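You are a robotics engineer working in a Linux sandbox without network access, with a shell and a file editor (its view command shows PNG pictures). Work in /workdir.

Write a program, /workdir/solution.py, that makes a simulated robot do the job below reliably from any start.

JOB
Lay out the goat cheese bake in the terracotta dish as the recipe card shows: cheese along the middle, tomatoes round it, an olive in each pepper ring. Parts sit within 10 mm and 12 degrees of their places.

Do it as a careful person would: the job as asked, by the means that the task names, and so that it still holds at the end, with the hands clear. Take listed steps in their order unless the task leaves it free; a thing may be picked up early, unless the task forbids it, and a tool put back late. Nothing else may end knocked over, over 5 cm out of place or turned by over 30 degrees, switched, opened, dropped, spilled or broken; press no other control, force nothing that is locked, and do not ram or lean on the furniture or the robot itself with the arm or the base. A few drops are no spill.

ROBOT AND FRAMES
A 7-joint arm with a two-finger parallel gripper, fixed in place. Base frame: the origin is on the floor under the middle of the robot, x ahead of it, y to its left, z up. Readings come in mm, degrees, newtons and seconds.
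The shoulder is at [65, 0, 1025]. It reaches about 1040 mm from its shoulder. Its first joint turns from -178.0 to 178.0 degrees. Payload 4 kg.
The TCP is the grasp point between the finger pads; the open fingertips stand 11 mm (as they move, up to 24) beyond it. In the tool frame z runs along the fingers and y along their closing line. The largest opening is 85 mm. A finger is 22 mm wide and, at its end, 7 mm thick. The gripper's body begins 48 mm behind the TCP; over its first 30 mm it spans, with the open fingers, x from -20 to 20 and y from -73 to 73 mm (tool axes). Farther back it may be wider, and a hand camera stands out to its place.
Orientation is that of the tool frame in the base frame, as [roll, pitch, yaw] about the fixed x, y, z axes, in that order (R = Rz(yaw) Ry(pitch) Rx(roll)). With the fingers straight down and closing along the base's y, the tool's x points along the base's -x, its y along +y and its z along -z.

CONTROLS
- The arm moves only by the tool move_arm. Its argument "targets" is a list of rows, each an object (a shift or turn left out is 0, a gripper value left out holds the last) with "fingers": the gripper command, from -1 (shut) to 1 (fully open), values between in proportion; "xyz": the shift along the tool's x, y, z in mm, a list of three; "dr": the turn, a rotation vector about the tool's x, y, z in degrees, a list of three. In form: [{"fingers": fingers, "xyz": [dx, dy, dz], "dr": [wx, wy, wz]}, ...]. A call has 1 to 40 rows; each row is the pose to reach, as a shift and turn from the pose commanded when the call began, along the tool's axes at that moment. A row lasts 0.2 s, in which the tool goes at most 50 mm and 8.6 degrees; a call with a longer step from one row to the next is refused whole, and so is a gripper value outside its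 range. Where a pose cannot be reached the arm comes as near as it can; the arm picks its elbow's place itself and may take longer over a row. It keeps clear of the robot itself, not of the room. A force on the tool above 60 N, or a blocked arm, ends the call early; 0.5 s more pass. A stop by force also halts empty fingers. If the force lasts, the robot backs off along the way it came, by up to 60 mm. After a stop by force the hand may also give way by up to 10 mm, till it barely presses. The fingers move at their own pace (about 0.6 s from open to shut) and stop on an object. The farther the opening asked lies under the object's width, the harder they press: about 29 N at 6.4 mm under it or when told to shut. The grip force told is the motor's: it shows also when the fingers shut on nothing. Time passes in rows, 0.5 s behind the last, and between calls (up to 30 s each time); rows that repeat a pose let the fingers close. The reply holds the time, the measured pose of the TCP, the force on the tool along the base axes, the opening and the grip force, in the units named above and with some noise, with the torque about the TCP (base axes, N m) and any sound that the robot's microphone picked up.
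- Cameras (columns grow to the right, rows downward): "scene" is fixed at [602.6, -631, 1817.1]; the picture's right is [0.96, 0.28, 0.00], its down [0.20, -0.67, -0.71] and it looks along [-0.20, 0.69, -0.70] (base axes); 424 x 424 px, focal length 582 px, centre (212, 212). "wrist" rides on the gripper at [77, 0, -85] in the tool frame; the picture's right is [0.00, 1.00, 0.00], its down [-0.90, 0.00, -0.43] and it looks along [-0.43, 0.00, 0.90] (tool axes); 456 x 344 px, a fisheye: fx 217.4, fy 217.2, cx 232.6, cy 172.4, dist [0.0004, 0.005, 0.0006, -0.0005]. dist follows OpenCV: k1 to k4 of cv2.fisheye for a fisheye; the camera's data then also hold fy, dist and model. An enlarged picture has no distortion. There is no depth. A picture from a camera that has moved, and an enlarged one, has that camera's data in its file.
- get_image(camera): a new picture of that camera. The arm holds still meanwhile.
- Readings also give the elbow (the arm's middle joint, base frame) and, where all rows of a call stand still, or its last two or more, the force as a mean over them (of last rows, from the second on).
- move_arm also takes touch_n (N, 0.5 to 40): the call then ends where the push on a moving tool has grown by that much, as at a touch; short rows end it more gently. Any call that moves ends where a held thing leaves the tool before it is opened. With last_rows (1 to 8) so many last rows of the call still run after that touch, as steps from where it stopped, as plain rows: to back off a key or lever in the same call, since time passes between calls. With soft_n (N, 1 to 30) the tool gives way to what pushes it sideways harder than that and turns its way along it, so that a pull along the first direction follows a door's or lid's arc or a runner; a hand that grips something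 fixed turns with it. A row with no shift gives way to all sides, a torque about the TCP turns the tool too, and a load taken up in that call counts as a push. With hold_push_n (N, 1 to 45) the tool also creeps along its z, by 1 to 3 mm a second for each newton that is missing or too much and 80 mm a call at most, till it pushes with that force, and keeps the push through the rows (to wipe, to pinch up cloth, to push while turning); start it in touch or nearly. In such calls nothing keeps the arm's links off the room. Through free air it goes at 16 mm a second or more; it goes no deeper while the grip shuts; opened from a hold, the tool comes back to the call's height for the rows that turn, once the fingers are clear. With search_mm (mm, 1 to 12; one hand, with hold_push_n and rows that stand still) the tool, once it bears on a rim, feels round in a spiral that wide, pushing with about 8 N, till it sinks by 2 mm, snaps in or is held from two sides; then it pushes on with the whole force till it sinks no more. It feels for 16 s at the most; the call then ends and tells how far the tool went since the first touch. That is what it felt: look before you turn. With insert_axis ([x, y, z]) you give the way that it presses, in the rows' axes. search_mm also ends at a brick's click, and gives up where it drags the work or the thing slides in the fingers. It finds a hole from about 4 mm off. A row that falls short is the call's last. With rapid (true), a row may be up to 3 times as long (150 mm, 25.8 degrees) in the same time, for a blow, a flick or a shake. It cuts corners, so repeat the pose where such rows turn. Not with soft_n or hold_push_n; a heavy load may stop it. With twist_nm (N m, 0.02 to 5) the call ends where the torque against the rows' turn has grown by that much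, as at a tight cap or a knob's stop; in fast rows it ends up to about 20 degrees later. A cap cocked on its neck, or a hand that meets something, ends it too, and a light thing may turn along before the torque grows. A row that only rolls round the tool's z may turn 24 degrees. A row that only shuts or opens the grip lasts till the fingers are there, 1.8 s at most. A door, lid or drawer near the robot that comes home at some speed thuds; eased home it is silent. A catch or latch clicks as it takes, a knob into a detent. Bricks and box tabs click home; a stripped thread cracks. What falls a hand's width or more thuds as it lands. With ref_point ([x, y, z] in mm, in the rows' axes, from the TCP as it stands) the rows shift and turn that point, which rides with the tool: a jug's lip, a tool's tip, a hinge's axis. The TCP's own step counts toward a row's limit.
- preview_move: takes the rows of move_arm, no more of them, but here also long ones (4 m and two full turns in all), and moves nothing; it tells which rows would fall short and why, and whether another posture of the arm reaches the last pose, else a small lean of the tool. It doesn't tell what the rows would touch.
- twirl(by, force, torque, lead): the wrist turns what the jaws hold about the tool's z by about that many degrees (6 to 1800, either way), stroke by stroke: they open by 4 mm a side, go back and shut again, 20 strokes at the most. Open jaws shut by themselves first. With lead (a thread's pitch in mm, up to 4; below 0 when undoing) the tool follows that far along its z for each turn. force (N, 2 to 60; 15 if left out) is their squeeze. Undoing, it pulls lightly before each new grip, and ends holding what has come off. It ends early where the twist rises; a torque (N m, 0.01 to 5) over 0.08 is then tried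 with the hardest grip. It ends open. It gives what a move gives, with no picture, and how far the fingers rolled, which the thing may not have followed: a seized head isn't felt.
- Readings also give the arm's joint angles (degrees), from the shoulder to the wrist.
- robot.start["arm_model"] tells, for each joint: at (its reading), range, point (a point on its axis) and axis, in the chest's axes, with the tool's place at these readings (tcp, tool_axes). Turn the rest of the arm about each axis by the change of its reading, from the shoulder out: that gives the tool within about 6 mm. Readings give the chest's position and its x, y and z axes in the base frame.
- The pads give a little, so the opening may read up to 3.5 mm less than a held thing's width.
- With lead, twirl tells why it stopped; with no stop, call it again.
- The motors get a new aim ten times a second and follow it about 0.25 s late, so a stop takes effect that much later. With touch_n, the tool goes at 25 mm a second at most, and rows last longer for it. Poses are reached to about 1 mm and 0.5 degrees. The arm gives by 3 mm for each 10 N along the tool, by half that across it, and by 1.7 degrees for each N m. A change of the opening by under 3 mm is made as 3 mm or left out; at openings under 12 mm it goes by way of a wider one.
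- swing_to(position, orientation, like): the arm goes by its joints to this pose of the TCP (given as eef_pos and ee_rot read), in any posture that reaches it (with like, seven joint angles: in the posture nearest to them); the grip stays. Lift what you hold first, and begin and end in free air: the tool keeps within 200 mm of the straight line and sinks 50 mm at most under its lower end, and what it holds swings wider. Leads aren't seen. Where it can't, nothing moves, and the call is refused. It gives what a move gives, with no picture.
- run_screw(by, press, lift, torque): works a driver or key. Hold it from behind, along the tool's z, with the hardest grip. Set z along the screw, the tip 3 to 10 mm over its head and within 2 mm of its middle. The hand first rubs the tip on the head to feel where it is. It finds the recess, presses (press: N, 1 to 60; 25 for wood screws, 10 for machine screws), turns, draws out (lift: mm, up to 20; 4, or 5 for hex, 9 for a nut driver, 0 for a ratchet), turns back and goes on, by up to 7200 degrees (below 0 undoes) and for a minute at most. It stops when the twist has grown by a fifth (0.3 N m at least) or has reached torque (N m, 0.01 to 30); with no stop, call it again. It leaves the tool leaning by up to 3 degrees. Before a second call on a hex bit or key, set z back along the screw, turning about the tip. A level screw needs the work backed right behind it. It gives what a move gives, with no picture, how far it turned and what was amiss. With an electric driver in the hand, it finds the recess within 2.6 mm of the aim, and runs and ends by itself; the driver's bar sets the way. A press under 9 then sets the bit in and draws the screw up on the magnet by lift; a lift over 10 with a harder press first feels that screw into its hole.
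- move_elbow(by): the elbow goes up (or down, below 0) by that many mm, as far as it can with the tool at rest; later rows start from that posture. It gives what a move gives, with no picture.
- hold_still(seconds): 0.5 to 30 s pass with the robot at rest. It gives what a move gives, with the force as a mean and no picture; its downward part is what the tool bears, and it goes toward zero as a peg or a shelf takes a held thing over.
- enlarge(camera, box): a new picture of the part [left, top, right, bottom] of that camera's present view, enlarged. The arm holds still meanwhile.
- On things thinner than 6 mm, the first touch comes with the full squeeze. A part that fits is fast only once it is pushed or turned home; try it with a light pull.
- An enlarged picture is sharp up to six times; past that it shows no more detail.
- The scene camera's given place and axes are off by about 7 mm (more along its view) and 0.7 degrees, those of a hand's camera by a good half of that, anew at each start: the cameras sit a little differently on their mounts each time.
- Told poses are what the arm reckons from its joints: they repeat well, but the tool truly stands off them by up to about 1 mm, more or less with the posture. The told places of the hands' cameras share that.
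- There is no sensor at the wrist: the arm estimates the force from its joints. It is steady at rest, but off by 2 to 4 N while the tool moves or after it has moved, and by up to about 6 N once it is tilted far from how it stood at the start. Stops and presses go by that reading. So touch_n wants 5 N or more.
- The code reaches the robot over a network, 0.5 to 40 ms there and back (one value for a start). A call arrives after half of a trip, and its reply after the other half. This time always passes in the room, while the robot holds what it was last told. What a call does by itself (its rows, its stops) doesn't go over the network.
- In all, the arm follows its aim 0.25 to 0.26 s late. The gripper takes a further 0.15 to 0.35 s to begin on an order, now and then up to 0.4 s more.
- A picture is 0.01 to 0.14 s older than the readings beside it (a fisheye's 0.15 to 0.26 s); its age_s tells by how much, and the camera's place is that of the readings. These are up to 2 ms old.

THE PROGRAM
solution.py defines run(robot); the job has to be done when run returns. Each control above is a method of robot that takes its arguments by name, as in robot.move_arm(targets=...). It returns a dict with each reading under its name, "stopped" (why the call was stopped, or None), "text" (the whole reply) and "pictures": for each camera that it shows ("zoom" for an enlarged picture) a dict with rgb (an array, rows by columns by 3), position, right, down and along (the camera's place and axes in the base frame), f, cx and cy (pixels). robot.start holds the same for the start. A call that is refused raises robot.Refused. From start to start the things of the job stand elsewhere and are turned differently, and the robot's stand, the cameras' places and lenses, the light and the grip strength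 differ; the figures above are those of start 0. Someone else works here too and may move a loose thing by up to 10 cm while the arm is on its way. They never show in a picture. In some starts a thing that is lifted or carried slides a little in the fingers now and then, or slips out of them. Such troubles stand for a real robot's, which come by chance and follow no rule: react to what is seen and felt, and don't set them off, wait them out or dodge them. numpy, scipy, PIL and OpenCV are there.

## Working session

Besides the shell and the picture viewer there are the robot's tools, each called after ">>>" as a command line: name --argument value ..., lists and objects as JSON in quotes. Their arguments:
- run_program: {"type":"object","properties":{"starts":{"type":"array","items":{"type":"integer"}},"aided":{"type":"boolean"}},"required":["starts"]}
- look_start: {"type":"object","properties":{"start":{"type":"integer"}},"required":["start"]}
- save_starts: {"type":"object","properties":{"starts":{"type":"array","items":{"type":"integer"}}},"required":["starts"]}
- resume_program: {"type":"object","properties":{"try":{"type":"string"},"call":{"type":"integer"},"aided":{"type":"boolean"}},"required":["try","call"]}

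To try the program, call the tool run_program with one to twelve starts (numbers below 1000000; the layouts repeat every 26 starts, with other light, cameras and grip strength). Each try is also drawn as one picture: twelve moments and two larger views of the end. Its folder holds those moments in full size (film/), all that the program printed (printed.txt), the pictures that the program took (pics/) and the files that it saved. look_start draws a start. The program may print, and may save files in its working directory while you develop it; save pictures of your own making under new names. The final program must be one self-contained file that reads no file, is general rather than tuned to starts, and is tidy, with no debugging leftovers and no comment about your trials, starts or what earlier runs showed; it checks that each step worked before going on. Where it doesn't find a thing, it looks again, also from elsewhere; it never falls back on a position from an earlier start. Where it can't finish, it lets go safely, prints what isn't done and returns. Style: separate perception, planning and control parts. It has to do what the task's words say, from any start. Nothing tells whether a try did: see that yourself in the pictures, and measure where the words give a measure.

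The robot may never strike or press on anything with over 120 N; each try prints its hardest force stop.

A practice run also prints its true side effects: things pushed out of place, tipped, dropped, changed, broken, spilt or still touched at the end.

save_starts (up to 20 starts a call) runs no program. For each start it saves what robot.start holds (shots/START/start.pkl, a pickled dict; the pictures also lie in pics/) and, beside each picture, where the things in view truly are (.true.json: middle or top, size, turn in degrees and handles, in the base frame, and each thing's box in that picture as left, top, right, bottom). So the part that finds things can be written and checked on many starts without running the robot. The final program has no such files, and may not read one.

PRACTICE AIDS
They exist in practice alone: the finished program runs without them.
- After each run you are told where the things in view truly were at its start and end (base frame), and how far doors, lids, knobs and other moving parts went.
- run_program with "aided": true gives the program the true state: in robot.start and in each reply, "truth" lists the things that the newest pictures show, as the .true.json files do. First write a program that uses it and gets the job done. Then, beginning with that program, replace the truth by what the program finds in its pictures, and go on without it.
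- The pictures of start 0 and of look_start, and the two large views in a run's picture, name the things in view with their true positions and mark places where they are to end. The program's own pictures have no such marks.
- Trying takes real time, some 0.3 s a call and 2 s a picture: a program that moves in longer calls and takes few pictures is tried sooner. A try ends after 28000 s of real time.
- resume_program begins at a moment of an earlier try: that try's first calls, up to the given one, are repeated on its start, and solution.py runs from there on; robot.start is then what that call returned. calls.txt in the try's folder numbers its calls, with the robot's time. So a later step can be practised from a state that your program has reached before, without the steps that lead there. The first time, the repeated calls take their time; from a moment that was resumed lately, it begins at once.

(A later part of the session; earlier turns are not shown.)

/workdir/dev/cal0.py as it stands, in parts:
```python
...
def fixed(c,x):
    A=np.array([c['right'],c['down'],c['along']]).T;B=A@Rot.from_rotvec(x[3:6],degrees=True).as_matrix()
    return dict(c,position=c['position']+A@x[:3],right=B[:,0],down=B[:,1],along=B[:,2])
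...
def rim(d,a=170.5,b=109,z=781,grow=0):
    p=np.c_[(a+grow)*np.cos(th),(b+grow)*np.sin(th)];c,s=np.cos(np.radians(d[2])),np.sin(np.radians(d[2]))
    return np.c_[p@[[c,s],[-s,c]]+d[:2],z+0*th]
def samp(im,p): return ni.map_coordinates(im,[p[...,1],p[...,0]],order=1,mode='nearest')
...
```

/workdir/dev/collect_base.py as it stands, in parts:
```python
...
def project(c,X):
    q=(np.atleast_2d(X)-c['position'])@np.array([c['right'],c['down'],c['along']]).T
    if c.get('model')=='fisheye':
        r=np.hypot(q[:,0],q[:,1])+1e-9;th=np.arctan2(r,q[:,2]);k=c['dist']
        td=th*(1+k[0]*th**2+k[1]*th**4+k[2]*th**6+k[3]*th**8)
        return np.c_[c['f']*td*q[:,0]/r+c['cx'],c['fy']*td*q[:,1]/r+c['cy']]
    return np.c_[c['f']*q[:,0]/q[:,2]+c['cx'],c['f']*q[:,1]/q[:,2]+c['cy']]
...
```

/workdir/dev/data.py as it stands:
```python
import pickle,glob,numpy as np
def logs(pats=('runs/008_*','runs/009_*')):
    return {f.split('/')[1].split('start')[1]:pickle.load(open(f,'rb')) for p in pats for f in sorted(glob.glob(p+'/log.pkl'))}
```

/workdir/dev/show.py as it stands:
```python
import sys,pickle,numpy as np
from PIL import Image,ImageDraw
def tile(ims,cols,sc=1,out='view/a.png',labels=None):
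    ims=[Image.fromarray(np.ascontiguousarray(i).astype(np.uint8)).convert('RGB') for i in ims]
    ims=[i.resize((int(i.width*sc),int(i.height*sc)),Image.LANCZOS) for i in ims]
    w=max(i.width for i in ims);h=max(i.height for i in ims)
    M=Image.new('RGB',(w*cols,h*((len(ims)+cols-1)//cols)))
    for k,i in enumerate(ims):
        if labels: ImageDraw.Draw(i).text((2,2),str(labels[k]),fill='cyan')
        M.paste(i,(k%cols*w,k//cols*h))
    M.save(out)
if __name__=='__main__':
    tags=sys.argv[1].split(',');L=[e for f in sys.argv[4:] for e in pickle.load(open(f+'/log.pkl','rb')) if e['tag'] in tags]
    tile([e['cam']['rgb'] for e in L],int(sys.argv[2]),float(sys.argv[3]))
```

View /workdir/view/a.png

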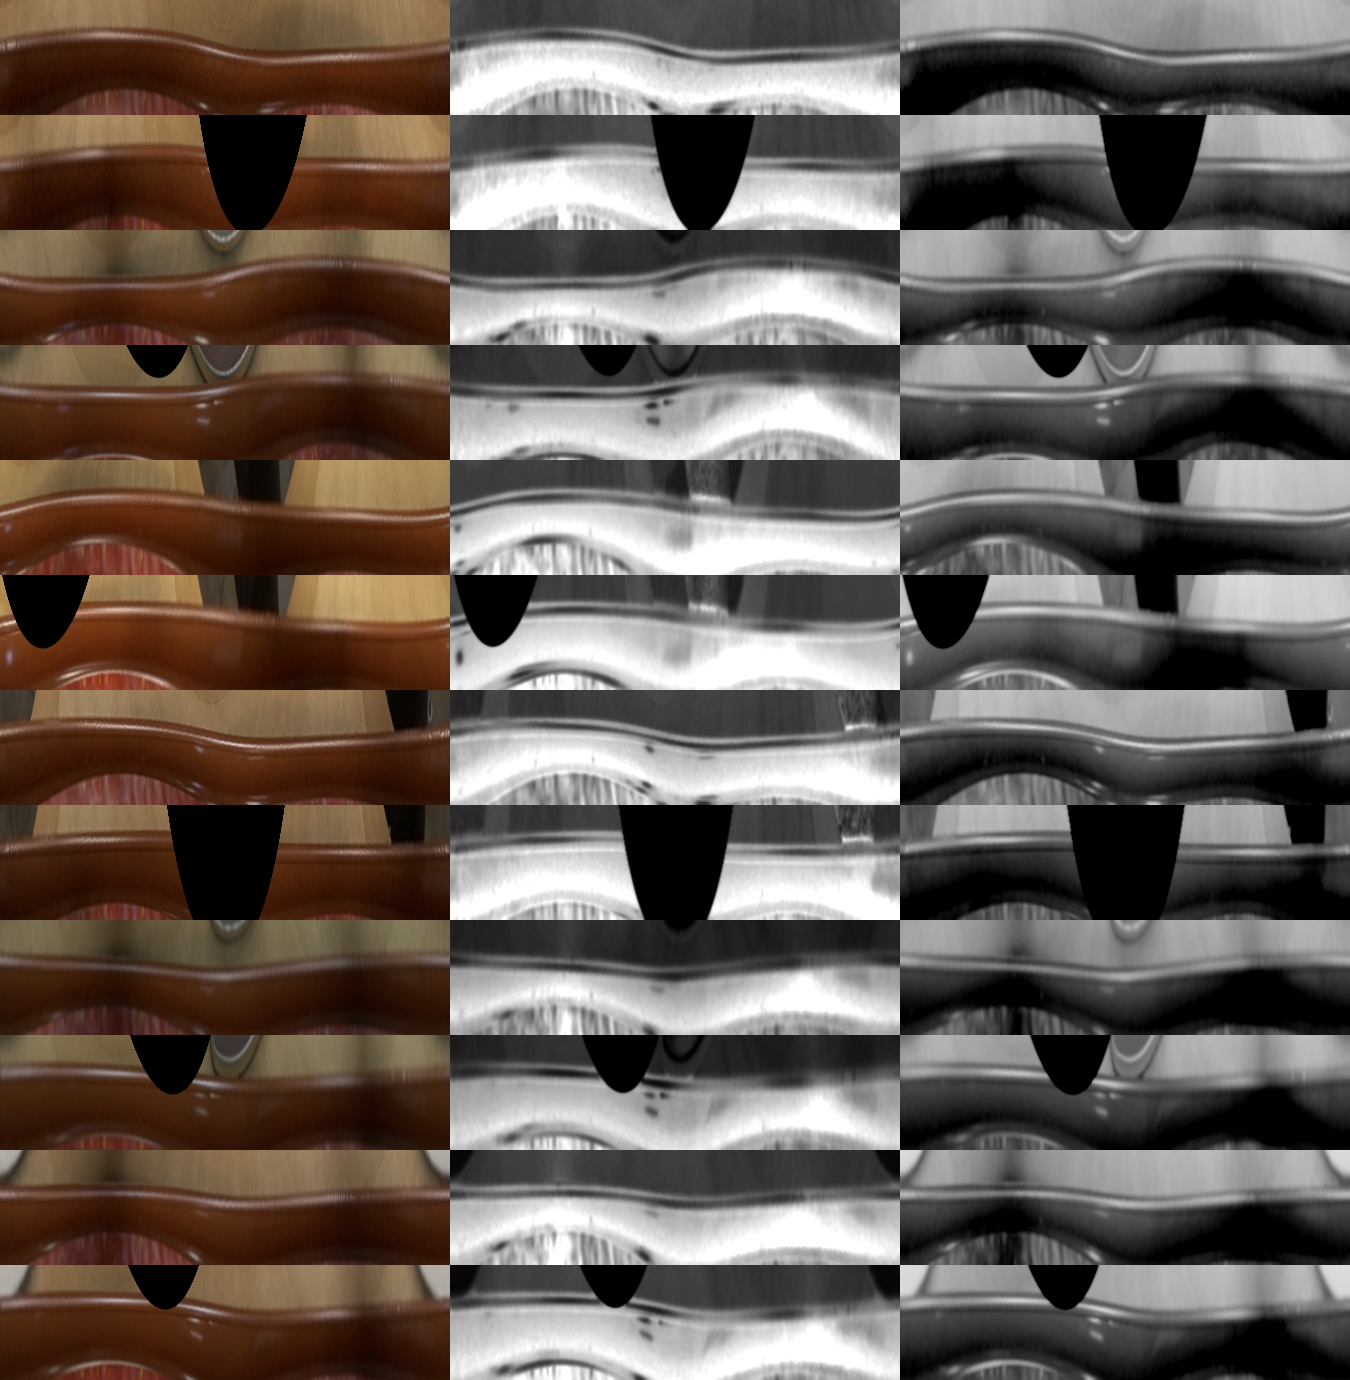

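```bash
cd /workdir; cat > dev/cal1.py <<'E'
import sys;sys.path.insert(0,'dev')
from cal0 import *
out={}
free=len(sys.argv)>1
for s,L in logs().items():
    E=[e for e in L if e['tag']=='dishz'];t=E[0]['truth'][0];d0=np.r_[t['centre'][:2],t['yaw']]
    F=[]
    for e in E:
        g=np.log(cv2.GaussianBlur(e['cam']['rgb'].astype(np.float32),(0,0),.7)+10);F.append(g[...,0]-g[...,1])
    x=np.r_[np.zeros(6),d0,170.5,109]
    for span in (14,7,4):
        obs=[]
        for e,f in zip(E,F):
            c=fixed(e['cam'],x);p=project(c,rim(x[6:9],*x[9:]));tn=np.roll(p,-1,0)-np.roll(p,1,0);n=np.c_[tn[:,1],-tn[:,0]];n/=np.linalg.norm(n,axis=1)[:,None];n*=np.sign(((p-p.mean(0))*n).sum(1))[:,None]
            o=np.arange(span,-span-.1,-.25);q=p[:,None]+n[:,None]*o[:,None];g=samp(f,q-n[:,None]*1)-samp(f,q+n[:,None]*1)
            pk=(g>np.roll(g,1,1))&(g>=np.roll(g,-1,1))&(g>.07);pk[:,[0,-1]]=False
            k=pk.argmax(1);ok=pk.any(1)&(p>4).all(1)&(p<451).all(1)
            obs.append((q[np.arange(len(q)),k],n,ok))
        def res(x): return np.concatenate([((project(fixed(e['cam'],x),rim(x[6:9],*x[9:]))-q)*n).sum(1)[ok] for e,(q,n,ok) in zip(E,obs)]+[x[:3]/10,x[3:6]/1,(x[9:]-[170.2,108.9])*(0 if free else 100)])
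        r=least_squares(res,x,loss='soft_l1',f_scale=.3);x=r.x
    # check with olives: stereo against truth
    err=[]
    for i in range(11):
        EE=[e for e in L if e.get('obj')==i and e['tag'] in 'AB']
        if 'olive' not in EE[0]['thing']['name']: continue
        X=np.array(EE[0]['thing']['centre']);px=[]
        for e in EE:
            c=fixed(e['cam'],x);p=project(c,X)[0].round().astype(int);g=cv2.GaussianBlur(c['rgb'].astype(np.float32),(0,0),1)[...,0]
            w=g[p[1]-70:p[1]+70,p[0]-70:p[0]+70];m=w<np.percentile(w,8)*.7+.3*np.median(w)*.8;m=ni.binary_opening(ni.binary_fill_holes(m),iterations=6);lab,k=ni.label(m);k=np.bincount(lab[lab>0]).argmax()
            mo=cv2.moments(cv2.convexHull(np.argwhere(lab==k)[:,::-1].astype(np.float32)));px.append(np.array([mo['m10'],mo['m01']])/mo['m00']+p-70)
        rr=least_squares(lambda X:np.concatenate([project(fixed(e['cam'],x),X)[0]-q for e,q in zip(EE,px)]),X);err.append((rr.x-X).round(1).tolist())
    print(s,x[:6].round(2),(x[6:9]-d0).round(2),x[9:].round(1),np.median(abs(r.fun)).round(2),err);out[s]=x[:6]
pickle.dump(out,open('dev/cal.pkl','wb'))
E
python3 dev/cal1.py free; python3 dev/cal1.py
```

```text
12 [-2.51 -0.27  4.39  0.25 -0.34  0.13] [-1.13  0.49 -0.55] [170.  110.9] 0.19 [[-0.7, -0.1, -2.7], [-0.8, -0.4, -1.5], [-0.9, -0.1, -2.1]]
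18 [ 1.89 -3.32  4.39  0.26 -0.09 -0.24] [-0.74  0.25  0.4 ] [170.4 111. ] 0.23 [[0.2, -0.2, -2.8], [0.2, 0.6, -2.6], [0.1, -0.0, -2.8]]
19 [ 1.79 -2.62  5.11 -0.04  0.    0.49] [-0.61  1.31  0.12] [170.  110.5] 0.24 [[-0.4, 2.8, -6.3], [-0.4, 1.2, -4.7], [0.5, 0.8, -4.2]]
9 [ 0.22 -3.17  6.82  0.06 -0.61  0.28] [ 0.54 -0.06 -0.81] [170.1 110.6] 0.23 [[-0.1, -0.2, -4.5], [0.2, -0.2, -6.1], [-0.7, 0.2, -4.6]]
10 [-3.29 -0.18  6.14  0.36  0.15 -0.21] [-0.74  0.4   0.25] [169.5 110.9] 0.33 [[-1.8, 0.8, -5.4], [-1.2, -0.3, -1.4], [-1.7, 1.0, -3.8]]
14 [-4.57 -2.09  5.9  -0.01  0.42 -0.04] [ 0.79 -0.14 -0.31] [169.6 110.6] 0.22 [[0.2, 0.1, -4.7], [0.0, 0.0, -5.2], [0.1, 0.6, -4.5]]
17 [ 3.37  1.28 10.91  0.06 -0.12 -0.65] [ 0.43 -1.04  1.  ] [169.6 110.5] 0.22 [[0.2, -1.5, -5.5], [-0.1, -2.1, -3.4], [-0.4, -2.0, -1.8]]
20 [ 1.56 -3.04  5.42  0.41 -0.11  0.2 ] [ 0.94  1.17 -0.44] [169.5 110.5] 0.28 [[-0.2, 0.9, -5.2], [-0.3, -0.2, -4.7], [-0.5, 1.5, -4.2]]
22 [ 1.71 -4.92 -3.06 -0.06  0.11 -0.81] [ 0.97 -0.18  0.8 ] [169.2 110.3] 0.23 [[-1.2, 0.4, -15.9], [-0.4, -1.7, -3.8], [-0.3, -1.5, -4.9]]
25 [-3.4  -2.38  3.2  -0.4  -0.42 -0.34] [-0.31 -0.88  0.08] [169.9 111. ] 0.23 [[0.5, -0.4, -2.7], [-0.4, 0.5, -7.4], [-0.1, -1.0, -4.1]]
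4 [-3.39 -4.68 -3.17  0.    0.21 -0.06] [-1.06  0.37  0.39] [170.1 110.8] 0.22 [[-0.6, 1.0, -4.3], [0.2, 0.9, -4.1], [-1.2, 0.4, -5.2]]
5 [-2.57 -3.01  5.5  -0.07 -0.04  0.06] [ 0.34  0.36 -0.13] [169.5 110.5] 0.24 [[-0.4, -0.1, -5.2], [0.3, 1.0, -5.0], [1.1, 0.3, -3.2]]
12 [-2.25  3.06  7.56  0.86 -0.28 -0.17] [-1.04  0.73 -0.37] [170.2 108.9] 0.76 [[-2.5, 1.1, -4.4], [-2.3, 1.2, -3.1], [-2.0, 1.7, -3.7]]
18 [ 2.39 -2.74  6.18  0.44 -0.11 -0.43] [-0.64  0.32  0.55] [170.2 109.6] 0.52 [[-0.2, -0.7, -4.2], [-0.3, 0.1, -4.0], [-0.5, -0.4, -4.3]]
19 [-0.93 -0.91  7.43  0.31  0.12  1.33] [-0.69  1.31 -0.46] [170.2 108.9] 0.75 [[-2.0, 3.6, -7.9], [-2.0, 2.1, -6.2], [-0.6, 2.2, -5.8]]
9 [ 0.83 -2.88  9.36  0.2  -0.62  0.07] [ 0.39 -0.25 -0.73] [170.2 108.9] 0.64 [[-0.8, -0.7, -6.7], [-0.5, -0.7, -8.4], [-1.5, -0.2, -6.8]]
10 [-0.21  3.46  8.59  1.01 -0.13 -0.88] [-0.37  0.77  0.8 ] [170.2 108.9] 0.87 [[-3.3, -1.0, -6.4], [-2.7, -2.1, -2.4], [-3.5, -0.5, -4.7]]
14 [-3.51 -0.99  7.06  0.2   0.46 -0.65] [ 1.16 -0.2   0.26] [170.2 109.2] 0.64 [[-0.7, -0.1, -5.4], [-0.8, 0.3, -5.8], [-0.7, 0.9, -5.2]]
17 [ 3.1   1.71 10.84  0.13 -0.02 -0.79] [ 0.49 -1.    1.13] [170.2 110. ] 0.31 [[0.0, -1.5, -5.3], [-0.2, -2.0, -3.2], [-0.5, -2.0, -1.6]]
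20 [ 2.42 -0.7   6.93  0.82 -0.16 -0.09] [ 1.34  1.29 -0.23] [170.2 108.9] 0.74 [[-1.0, -0.1, -6.0], [-1.3, -1.0, -5.3], [-1.7, 0.9, -4.8]]
22 [ 1.31 -3.96 -3.47  0.06  0.15 -0.71] [ 1.13 -0.16  0.74] [170.2 109.9] 0.48 [[-1.5, 0.5, -15.2], [-0.6, -1.5, -3.2], [-0.5, -1.3, -4.2]]
25 [-1.79  2.76  6.89  0.49 -0.53 -0.8 ] [-0.22 -0.39  0.3 ] [170.2 108.9] 0.93 [[-2.0, -2.1, -4.3], [-3.1, -0.7, -8.9], [-3.1, -1.2, -5.6]]
4 [-2.62 -3.89 -1.81  0.18  0.2  -0.39] [-0.85  0.54  0.68] [170.2 109.4] 0.6 [[-1.2, 0.5, -5.3], [-0.3, 0.4, -5.1], [-1.9, 0.1, -6.2]]
5 [-2.47 -1.6   5.7   0.14 -0.04 -0.03] [ 0.38  0.45 -0.06] [170.2 110. ] 0.45 [[-0.9, -0.3, -4.9], [-0.2, 0.9, -4.6], [0.5, 0.3, -2.9]]
```

```bash
cd /workdir; mkdir -p src; cat > src/a_head.py <<'E'
"""Lay out the goat cheese bake in the terracotta dish, as the recipe card shows.

Units are mm, degrees and newtons; positions are in the base frame unless noted.
The file has five parts: facts and geometry, perception, planning, control, the job.
"""
from dataclasses import dataclass, field, replace
from functools import cached_property
from itertools import product

import cv2
import numpy as np
from scipy import ndimage
from scipy.optimize import least_squares
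from scipy.spatial.transform import Rotation

# ======================================================================================
# Facts and geometry
# ======================================================================================

CHEESE, TOMATO, RING, OLIVE = "cheese round", "tomato", "pepper ring", "olive"
SIZE = {CHEESE: (48.0, 48.0, 20.0), TOMATO: (63.0, 38.5, 33.0),
        RING: (41.0, 41.0, 10.0), OLIVE: (23.0, 17.6, 17.2)}
ROUND = (CHEESE, RING)

TABLE_Z = 740.0
TRAY_Z = TABLE_Z + 4
BOARD_Z = TABLE_Z + 12
SAUCE_Z = TABLE_Z + 11.3
CHEESE_TOP_Z = SAUCE_Z + SIZE[CHEESE][2]
RIM_Z = TABLE_Z + 43
DISH_RADII = np.array([170.5, 111.0])
CARD_WIDTH, CARD_LENGTH, CARD_SLOPE = 432.0, 305.0, np.radians(60)

SHOULDER = np.array([65.0, 0.0, 1025.0])
UP = np.array([0.0, 0.0, 1.0])


def wrap(angle, period=360.0):
    return (angle + period / 2) % period - period / 2


def heading(angle):
    return np.array([np.cos(np.radians(angle)), np.sin(np.radians(angle)), 0.0])


def bearing(vector):
    return np.degrees(np.arctan2(vector[1], vector[0]))


def unit(vectors):
    return vectors / (np.linalg.norm(vectors, axis=-1, keepdims=True) + 1e-12)


def turn(rotation_vector):
    return Rotation.from_rotvec(rotation_vector, degrees=True).as_matrix()


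def turn_vector(matrix):
    return Rotation.from_matrix(matrix).as_rotvec(degrees=True)


def tilt_to(direction):
    """The shortest turn that takes the vertical to this direction, as a rotation vector."""
    axis = np.cross(UP, direction)
    return unit(axis) * np.degrees(np.arctan2(np.linalg.norm(axis), direction[2]))


def spacing(a, b):
    """Distance between two points as seen from above."""
    return float(np.hypot(a[0] - b[0], a[1] - b[1]))


def grid(*axes):
    return np.stack(np.meshgrid(*axes, indexing="ij"), -1).reshape(-1, len(axes))


@dataclass(frozen=True, eq=False)
class Frame:
    """A position with three axes (the columns of `axes`)."""
    origin: np.ndarray
    axes: np.ndarray

    @staticmethod
    def level(x, y, z, yaw):
        return Frame(np.array([x, y, z], float), turn(UP * yaw))

    @property
    def yaw(self):
        return bearing(self.axes[:, 0])

    @property
    def tilt(self):
        return np.degrees(np.arccos(min(1.0, abs(self.axes[2, 2]))))

    def outer(self, points):
        return np.asarray(points, float) @ self.axes.T + self.origin

    def inner(self, points):
        return (np.asarray(points, float) - self.origin) @ self.axes

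    def shifted(self, shift):
        return Frame(self.origin + shift, self.axes)

    def inverse(self):
        return Frame(-self.origin @ self.axes, self.axes.T)

    def __matmul__(self, other):
        return Frame(self.outer(other.origin), self.axes @ other.axes)


E
cat > dev/shape.py <<'E'
# radial profiles of ring and cheese from data, with the truth as pose
import sys;sys.path.insert(0,'dev')
from cal0 import *
from show import tile
cal=pickle.load(open('dev/cal.pkl','rb'))
out=[]
for nm in ('ring','olive','tomato'):
  k=0
  for s,L in logs().items():
    E=[e for e in L if e['tag']=='B' and nm in e['thing']['name']]
    E.sort(key=lambda e:-e['thing']['tilt']*(nm=='ring'))
    out.append(E[0]['cam']['rgb'][98:358,98:358] if nm!='tomato' else cv2.resize(E[0]['cam']['rgb'][58:398,58:398],(260,260)))
tile(out,12,.6)
E
python3 dev/shape.py
```

```text
(no output)
```

View /workdir/view/a.png

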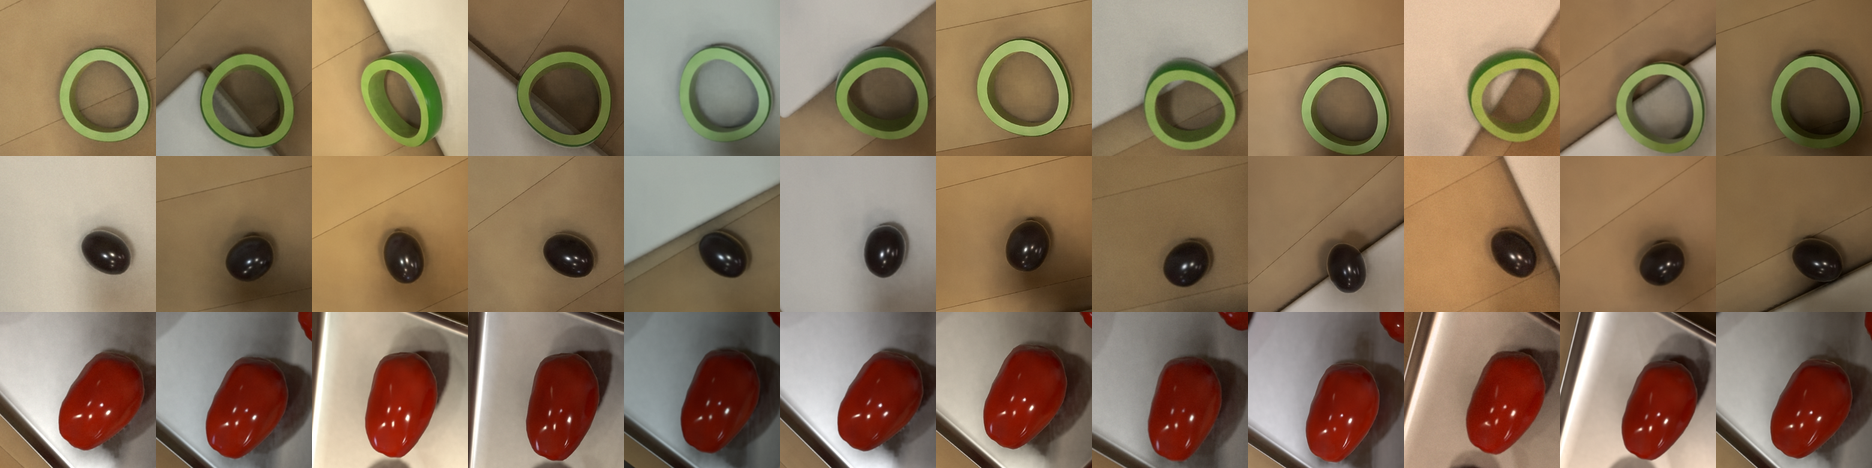

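```bash
cd /workdir && ls -la . src dev runs && cat src/a_head.py && cat dev/collect_base.py
```

```text
.:
total 44
drwxr-xr-x  9 agent agent 4096 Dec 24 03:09 .
drwxr-xr-x 22 root  root  4096 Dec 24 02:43 ..
drwxr-xr-x  2 agent agent 4096 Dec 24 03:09 dev
drwxr-xr-x  2 agent agent 4096 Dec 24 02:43 pics
drwxr-xr-x 20 agent agent 4096 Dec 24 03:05 runs
drwxr-xr-x 28 agent agent 4096 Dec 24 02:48 shots
-rw-r--r--  1 agent agent 8115 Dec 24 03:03 solution.py
drwxr-xr-x  2 agent agent 4096 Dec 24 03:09 src
drwxr-xr-x  3 agent agent 4096 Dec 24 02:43 start0
drwxr-xr-x  2 agent agent 4096 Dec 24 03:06 view

dev:
total 88
drwxr-xr-x 2 agent agent 4096 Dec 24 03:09 .
drwxr-xr-x 9 agent agent 4096 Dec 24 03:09 ..
-rw-r--r-- 1 agent agent 1428 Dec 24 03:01 _card.py
-rw-r--r-- 1 agent agent 1115 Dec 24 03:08 cal.pkl
-rw-r--r-- 1 agent agent 3450 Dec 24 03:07 cal0.py
-rw-r--r-- 1 agent agent 2315 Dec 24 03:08 cal1.py
-rw-r--r-- 1 agent agent  725 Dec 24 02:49 card.py
-rw-r--r-- 1 agent agent  771 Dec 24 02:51 card2.py
-rw-r--r-- 1 agent agent 2704 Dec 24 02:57 card3.py
-rw-r--r-- 1 agent agent 2309 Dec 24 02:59 card4.py
-rw-r--r-- 1 agent agent  610 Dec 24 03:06 card5.py
-rw-r--r-- 1 agent agent 4936 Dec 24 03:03 collect_base.py
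-rw-r--r-- 1 agent agent 1751 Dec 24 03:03 collect_run.py
-rw-r--r-- 1 agent agent  203 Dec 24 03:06 data.py
-rw-r--r-- 1 agent agent 2091 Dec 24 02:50 lib.py
-rw-r--r-- 1 agent agent  899 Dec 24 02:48 mont.py
-rw-r--r-- 1 agent agent  665 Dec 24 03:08 rimv.py
-rw-r--r-- 1 agent agent  537 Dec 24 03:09 shape.py
-rw-r--r-- 1 agent agent  804 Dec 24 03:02 show.py
-rw-r--r-- 1 agent agent 1260 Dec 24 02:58 stats.py
-rw-r--r-- 1 agent agent  421 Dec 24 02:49 tile.py

runs:
total 80
drwxr-xr-x 20 agent agent 4096 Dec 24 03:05 .
drwxr-xr-x  9 agent agent 4096 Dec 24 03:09 ..
drwxr-xr-x  3 agent agent 4096 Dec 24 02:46 002_start1
drwxr-xr-x  4 agent agent 4096 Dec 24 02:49 004_start3
drwxr-xr-x  4 agent agent 4096 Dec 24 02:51 005_start3
drwxr-xr-x  4 agent agent 4096 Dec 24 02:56 006_start3
drwxr-xr-x  4 agent agent 4096 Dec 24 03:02 007_start1
drwxr-xr-x  4 agent agent 4096 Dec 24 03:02 007_start12
drwxr-xr-x  4 agent agent 4096 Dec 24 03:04 008_start12
drwxr-xr-x  4 agent agent 4096 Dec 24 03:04 008_start18
drwxr-xr-x  4 agent agent 4096 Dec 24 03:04 008_start19
drwxr-xr-x  4 agent agent 4096 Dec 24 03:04 008_start9
drwxr-xr-x  4 agent agent 4096 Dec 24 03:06 009_start10
drwxr-xr-x  4 agent agent 4096 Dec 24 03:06 009_start14
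drwxr-xr-x  4 agent agent 4096 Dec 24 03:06 009_start17
drwxr-xr-x  4 agent agent 4096 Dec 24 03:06 009_start20
drwxr-xr-x  4 agent agent 4096 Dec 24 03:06 009_start22
drwxr-xr-x  4 agent agent 4096 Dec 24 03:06 009_start25
drwxr-xr-x  4 agent agent 4096 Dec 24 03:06 009_start4
drwxr-xr-x  4 agent agent 4096 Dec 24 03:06 009_start5

src:
total 12
drwxr-xr-x 2 agent agent 4096 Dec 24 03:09 .
drwxr-xr-x 9 agent agent 4096 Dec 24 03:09 ..
-rw-r--r-- 1 agent agent 3221 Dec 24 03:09 a_head.py
"""Lay out the goat cheese bake in the terracotta dish, as the recipe card shows.

Units are mm, degrees and newtons; positions are in the base frame unless noted.
The file has five parts: facts and geometry, perception, planning, control, the job.
"""
from dataclasses import dataclass, field, replace
from functools import cached_property
from itertools import product

import cv2
import numpy as np
from scipy import ndimage
from scipy.optimize import least_squares
from scipy.spatial.transform import Rotation

# ======================================================================================
# Facts and geometry
# ======================================================================================

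CHEESE, TOMATO, RING, OLIVE = "cheese round", "tomato", "pepper ring", "olive"
SIZE = {CHEESE: (48.0, 48.0, 20.0), TOMATO: (63.0, 38.5, 33.0),
        RING: (41.0, 41.0, 10.0), OLIVE: (23.0, 17.6, 17.2)}
ROUND = (CHEESE, RING)

TABLE_Z = 740.0
TRAY_Z = TABLE_Z + 4
BOARD_Z = TABLE_Z + 12
SAUCE_Z = TABLE_Z + 11.3
CHEESE_TOP_Z = SAUCE_Z + SIZE[CHEESE][2]
RIM_Z = TABLE_Z + 43
DISH_RADII = np.array([170.5, 111.0])
CARD_WIDTH, CARD_LENGTH, CARD_SLOPE = 432.0, 305.0, np.radians(60)

SHOULDER = np.array([65.0, 0.0, 1025.0])
UP = np.array([0.0, 0.0, 1.0])


def wrap(angle, period=360.0):
    return (angle + period / 2) % period - period / 2


def heading(angle):
    return np.array([np.cos(np.radians(angle)), np.sin(np.radians(angle)), 0.0])


def bearing(vector):
    return np.degrees(np.arctan2(vector[1], vector[0]))


def unit(vectors):
    return vectors / (np.linalg.norm(vectors, axis=-1, keepdims=True) + 1e-12)


def turn(rotation_vector):
    return Rotation.from_rotvec(rotation_vector, degrees=True).as_matrix()


def turn_vector(matrix):
    return Rotation.from_matrix(matrix).as_rotvec(degrees=True)


def tilt_to(direction):
    """The shortest turn that takes the vertical to this direction, as a rotation vector."""
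    axis = np.cross(UP, direction)
    return unit(axis) * np.degrees(np.arctan2(np.linalg.norm(axis), direction[2]))


def spacing(a, b):
    """Distance between two points as seen from above."""
    return float(np.hypot(a[0] - b[0], a[1] - b[1]))


def grid(*axes):
    return np.stack(np.meshgrid(*axes, indexing="ij"), -1).reshape(-1, len(axes))


@dataclass(frozen=True, eq=False)
class Frame:
    """A position with three axes (the columns of `axes`)."""
    origin: np.ndarray
    axes: np.ndarray

    @staticmethod
    def level(x, y, z, yaw):
        return Frame(np.array([x, y, z], float), turn(UP * yaw))

    @property
    def yaw(self):
        return bearing(self.axes[:, 0])

    @property
    def tilt(self):
        return np.degrees(np.arccos(min(1.0, abs(self.axes[2, 2]))))

    def outer(self, points):
        return np.asarray(points, float) @ self.axes.T + self.origin

    def inner(self, points):
        return (np.asarray(points, float) - self.origin) @ self.axes

    def shifted(self, shift):
        return Frame(self.origin + shift, self.axes)

    def inverse(self):
        return Frame(-self.origin @ self.axes, self.axes.T)

    def __matmul__(self, other):
        return Frame(self.outer(other.origin), self.axes @ other.axes)


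import pickle
import cv2
import numpy as np
from scipy.spatial.transform import Rotation

TXT=open('moves.txt','w')
SHOULDER = np.array([65.0, 0.0, 1025.0]); WRIST_BACK = 309.5; EYE=np.array([77.,0,-85])
def wrap(a): return (a+180)%360-180
def heading(a): return np.array([np.cos(np.radians(a)),np.sin(np.radians(a)),0])
def bearing(v): return np.degrees(np.arctan2(v[1],v[0]))
def turn(v): return Rotation.from_rotvec(v,degrees=True).as_matrix()
def down(yaw): return turn([0,0,yaw])@np.diag([1.,-1,-1])
def split(R):
    ax=np.cross([0,0,-1.],R[:,2]); s=np.linalg.norm(ax)
    lean=ax/max(s,1e-9)*np.degrees(np.arctan2(s,-R[2,2]))
    return bearing(turn(-lean)@R[:,0]),lean
def stretch(p,R): return np.linalg.norm(p-WRIST_BACK*R[:,2]-SHOULDER)
def project(c,X):
    q=(np.atleast_2d(X)-c['position'])@np.array([c['right'],c['down'],c['along']]).T
    if c.get('model')=='fisheye':
        r=np.hypot(q[:,0],q[:,1])+1e-9;th=np.arctan2(r,q[:,2]);k=c['dist']
        td=th*(1+k[0]*th**2+k[1]*th**4+k[2]*th**6+k[3]*th**8)
        return np.c_[c['f']*td*q[:,0]/r+c['cx'],c['fy']*td*q[:,1]/r+c['cy']]
    return np.c_[c['f']*q[:,0]/q[:,2]+c['cx'],c['f']*q[:,1]/q[:,2]+c['cy']]
class Arm:
    def __init__(s,robot):
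        s.robot=robot; s.r=robot.start; s.sync(); s.log=[]; s.eye=robot.start['pictures']['wrist']
        s.eR=s.R.T@np.array([s.eye['right'],s.eye['down'],s.eye['along']]).T; s.ep=s.R.T@(s.eye['position']-s.p)
    def cam(s):
        A=s.R@s.eR
        return dict(s.eye,position=s.p+s.R@s.ep,right=A[:,0],down=A[:,1],along=A[:,2])
    def sync(s):
        s.p=np.array(s.r['eef_pos'],float); s.R=Rotation.from_euler('xyz',s.r['ee_rot'],degrees=True).as_matrix()
    def go(s,p,R=None,step=45,fingers=None,hold=2,**kw):
        p=np.array(p,float); R=s.R if R is None else R
        y0,l0=split(s.R);y1,l1=split(R);a0=bearing(s.p-SHOULDER);a1=bearing(p-SHOULDER);j7=s.r['joint angles'][6]
        y0=a0+j7+wrap(y0-a0-j7);y1=a1+wrap(y1-a1)
        n=max(1,int(np.ceil(max(np.linalg.norm(p-s.p)/step,(abs(y1-y0)+np.linalg.norm(l1-l0))/8))))
        poses=[(s.p+(p-s.p)*k/n,turn(l0+(l1-l0)*k/n)@down(y0+(y1-y0)*k/n)) for k in list(range(1,n+1))+[n]*hold]
        for i in range(0,len(poses),20):
            rows=[{'xyz':list(s.R.T@(q-s.p)),'dr':list(Rotation.from_matrix(s.R.T@Q).as_rotvec(degrees=True))} for q,Q in poses[i:i+20]]
            if fingers is not None:
                for r in rows: r['fingers']=fingers
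            s.r=s.robot.move_arm(targets=rows,**kw)
            s.p,s.R=poses[i:i+20][-1]
            if s.r['stopped']: s.sync(); break
        e=np.array(s.r['eef_pos'])-p
        print(file=TXT,*('go',np.round(p),'rel %.0f st %.0f'%(y1-a1,stretch(p,R)),'err',np.round(e,1),np.round((Rotation.from_euler('xyz',s.r['ee_rot'],degrees=True)*Rotation.from_matrix(R).inv()).as_rotvec(degrees=True),1),'j',s.r['joint angles'],s.r['stopped']))
        if np.linalg.norm(e)>3: s.sync(); print('short',e)
        s.elbow()
        return s.r
    def elbow(s):
        w=s.p-WRIST_BACK*s.R[:,2]-SHOULDER;w/=np.linalg.norm(w);e=np.array(s.r['elbow'])-SHOULDER;e-=w*(e@w);up=np.array([0,0,1.])-w*w[2]
        top=np.linalg.norm(e)*np.linalg.norm(up);sw=np.degrees(np.arccos(np.clip(e[2]/top,-1,1)))
        if sw>20:
            c0=s.r['clock'];s.r=s.robot.move_elbow(by=float(top-e[2]));print('elbow',round(sw),round(top-e[2]),s.r['joint angles'],np.round(s.r['eef_pos']-s.p,1),s.r['stopped'],s.r['clock']-c0,file=TXT)
    def pic(s,tag,cam='wrist',box=None,**kw):
        r=s.robot.get_image(camera=cam) if box is None else s.robot.enlarge(camera=cam,box=[int(b) for b in box])
        c=r['pictures'][cam if box is None else 'zoom']
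        s.log.append(dict(tag=tag,cam=c,truth=r.get('truth'),p=s.r['eef_pos'],rot=s.r['ee_rot'],op=s.r['opening'],box=box,**kw))
        return c
    def zoom(s,tag,X,rad,**kw):
        c=s.cam();px=project(c,X)[0];h=min(171,c['f']*np.arctan(rad/np.linalg.norm(X-c['position'])))
        px=np.clip(px,h,[456-h,344-h])
        return s.pic(tag,box=[px[0]-h,px[1]-h,px[0]+h,px[1]+h],**kw)
    def save(s): TXT.close(); pickle.dump(s.log,open('log.pkl','wb'))

def card_gap(card,P):
    n=heading(np.degrees(card[2]));u=np.array([n[1],-n[0],0]);d=P-[card[0],card[1],743]
    return np.max([abs(d@u)-216,-(d@n)*.866+d[:,2]*.5,d[:,2]-265],0).min()
HAND=np.array([[x,y,z] for x in(55,110) for y in(-30,30) for z in(-65,-160)]+[[x,y,z] for x in(-20,20) for y in(-73,73) for z in(-48,-78)]+[[x,y,11] for x in(-11,11) for y in(-50,50)])
def views(X,spots,card):
    az=bearing(X-SHOULDER);best=None
    for rel in (0,30,-30,60,-60,90,-90,120,-120):
        for lean in (0,6,-6,12,-12,18,-18,24,-24,30):
            R=turn(heading(az-90)*lean)@down(az+rel);P=[X-R@q for q in spots]
            if all(285<stretch(p,R)<720 and card_gap(card,p+HAND@R.T)>25 for p in P):
                c=abs(rel)/10+abs(lean)
                if best is None or c<best[0]: best=(c,R,P)
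    return best[1:]
```

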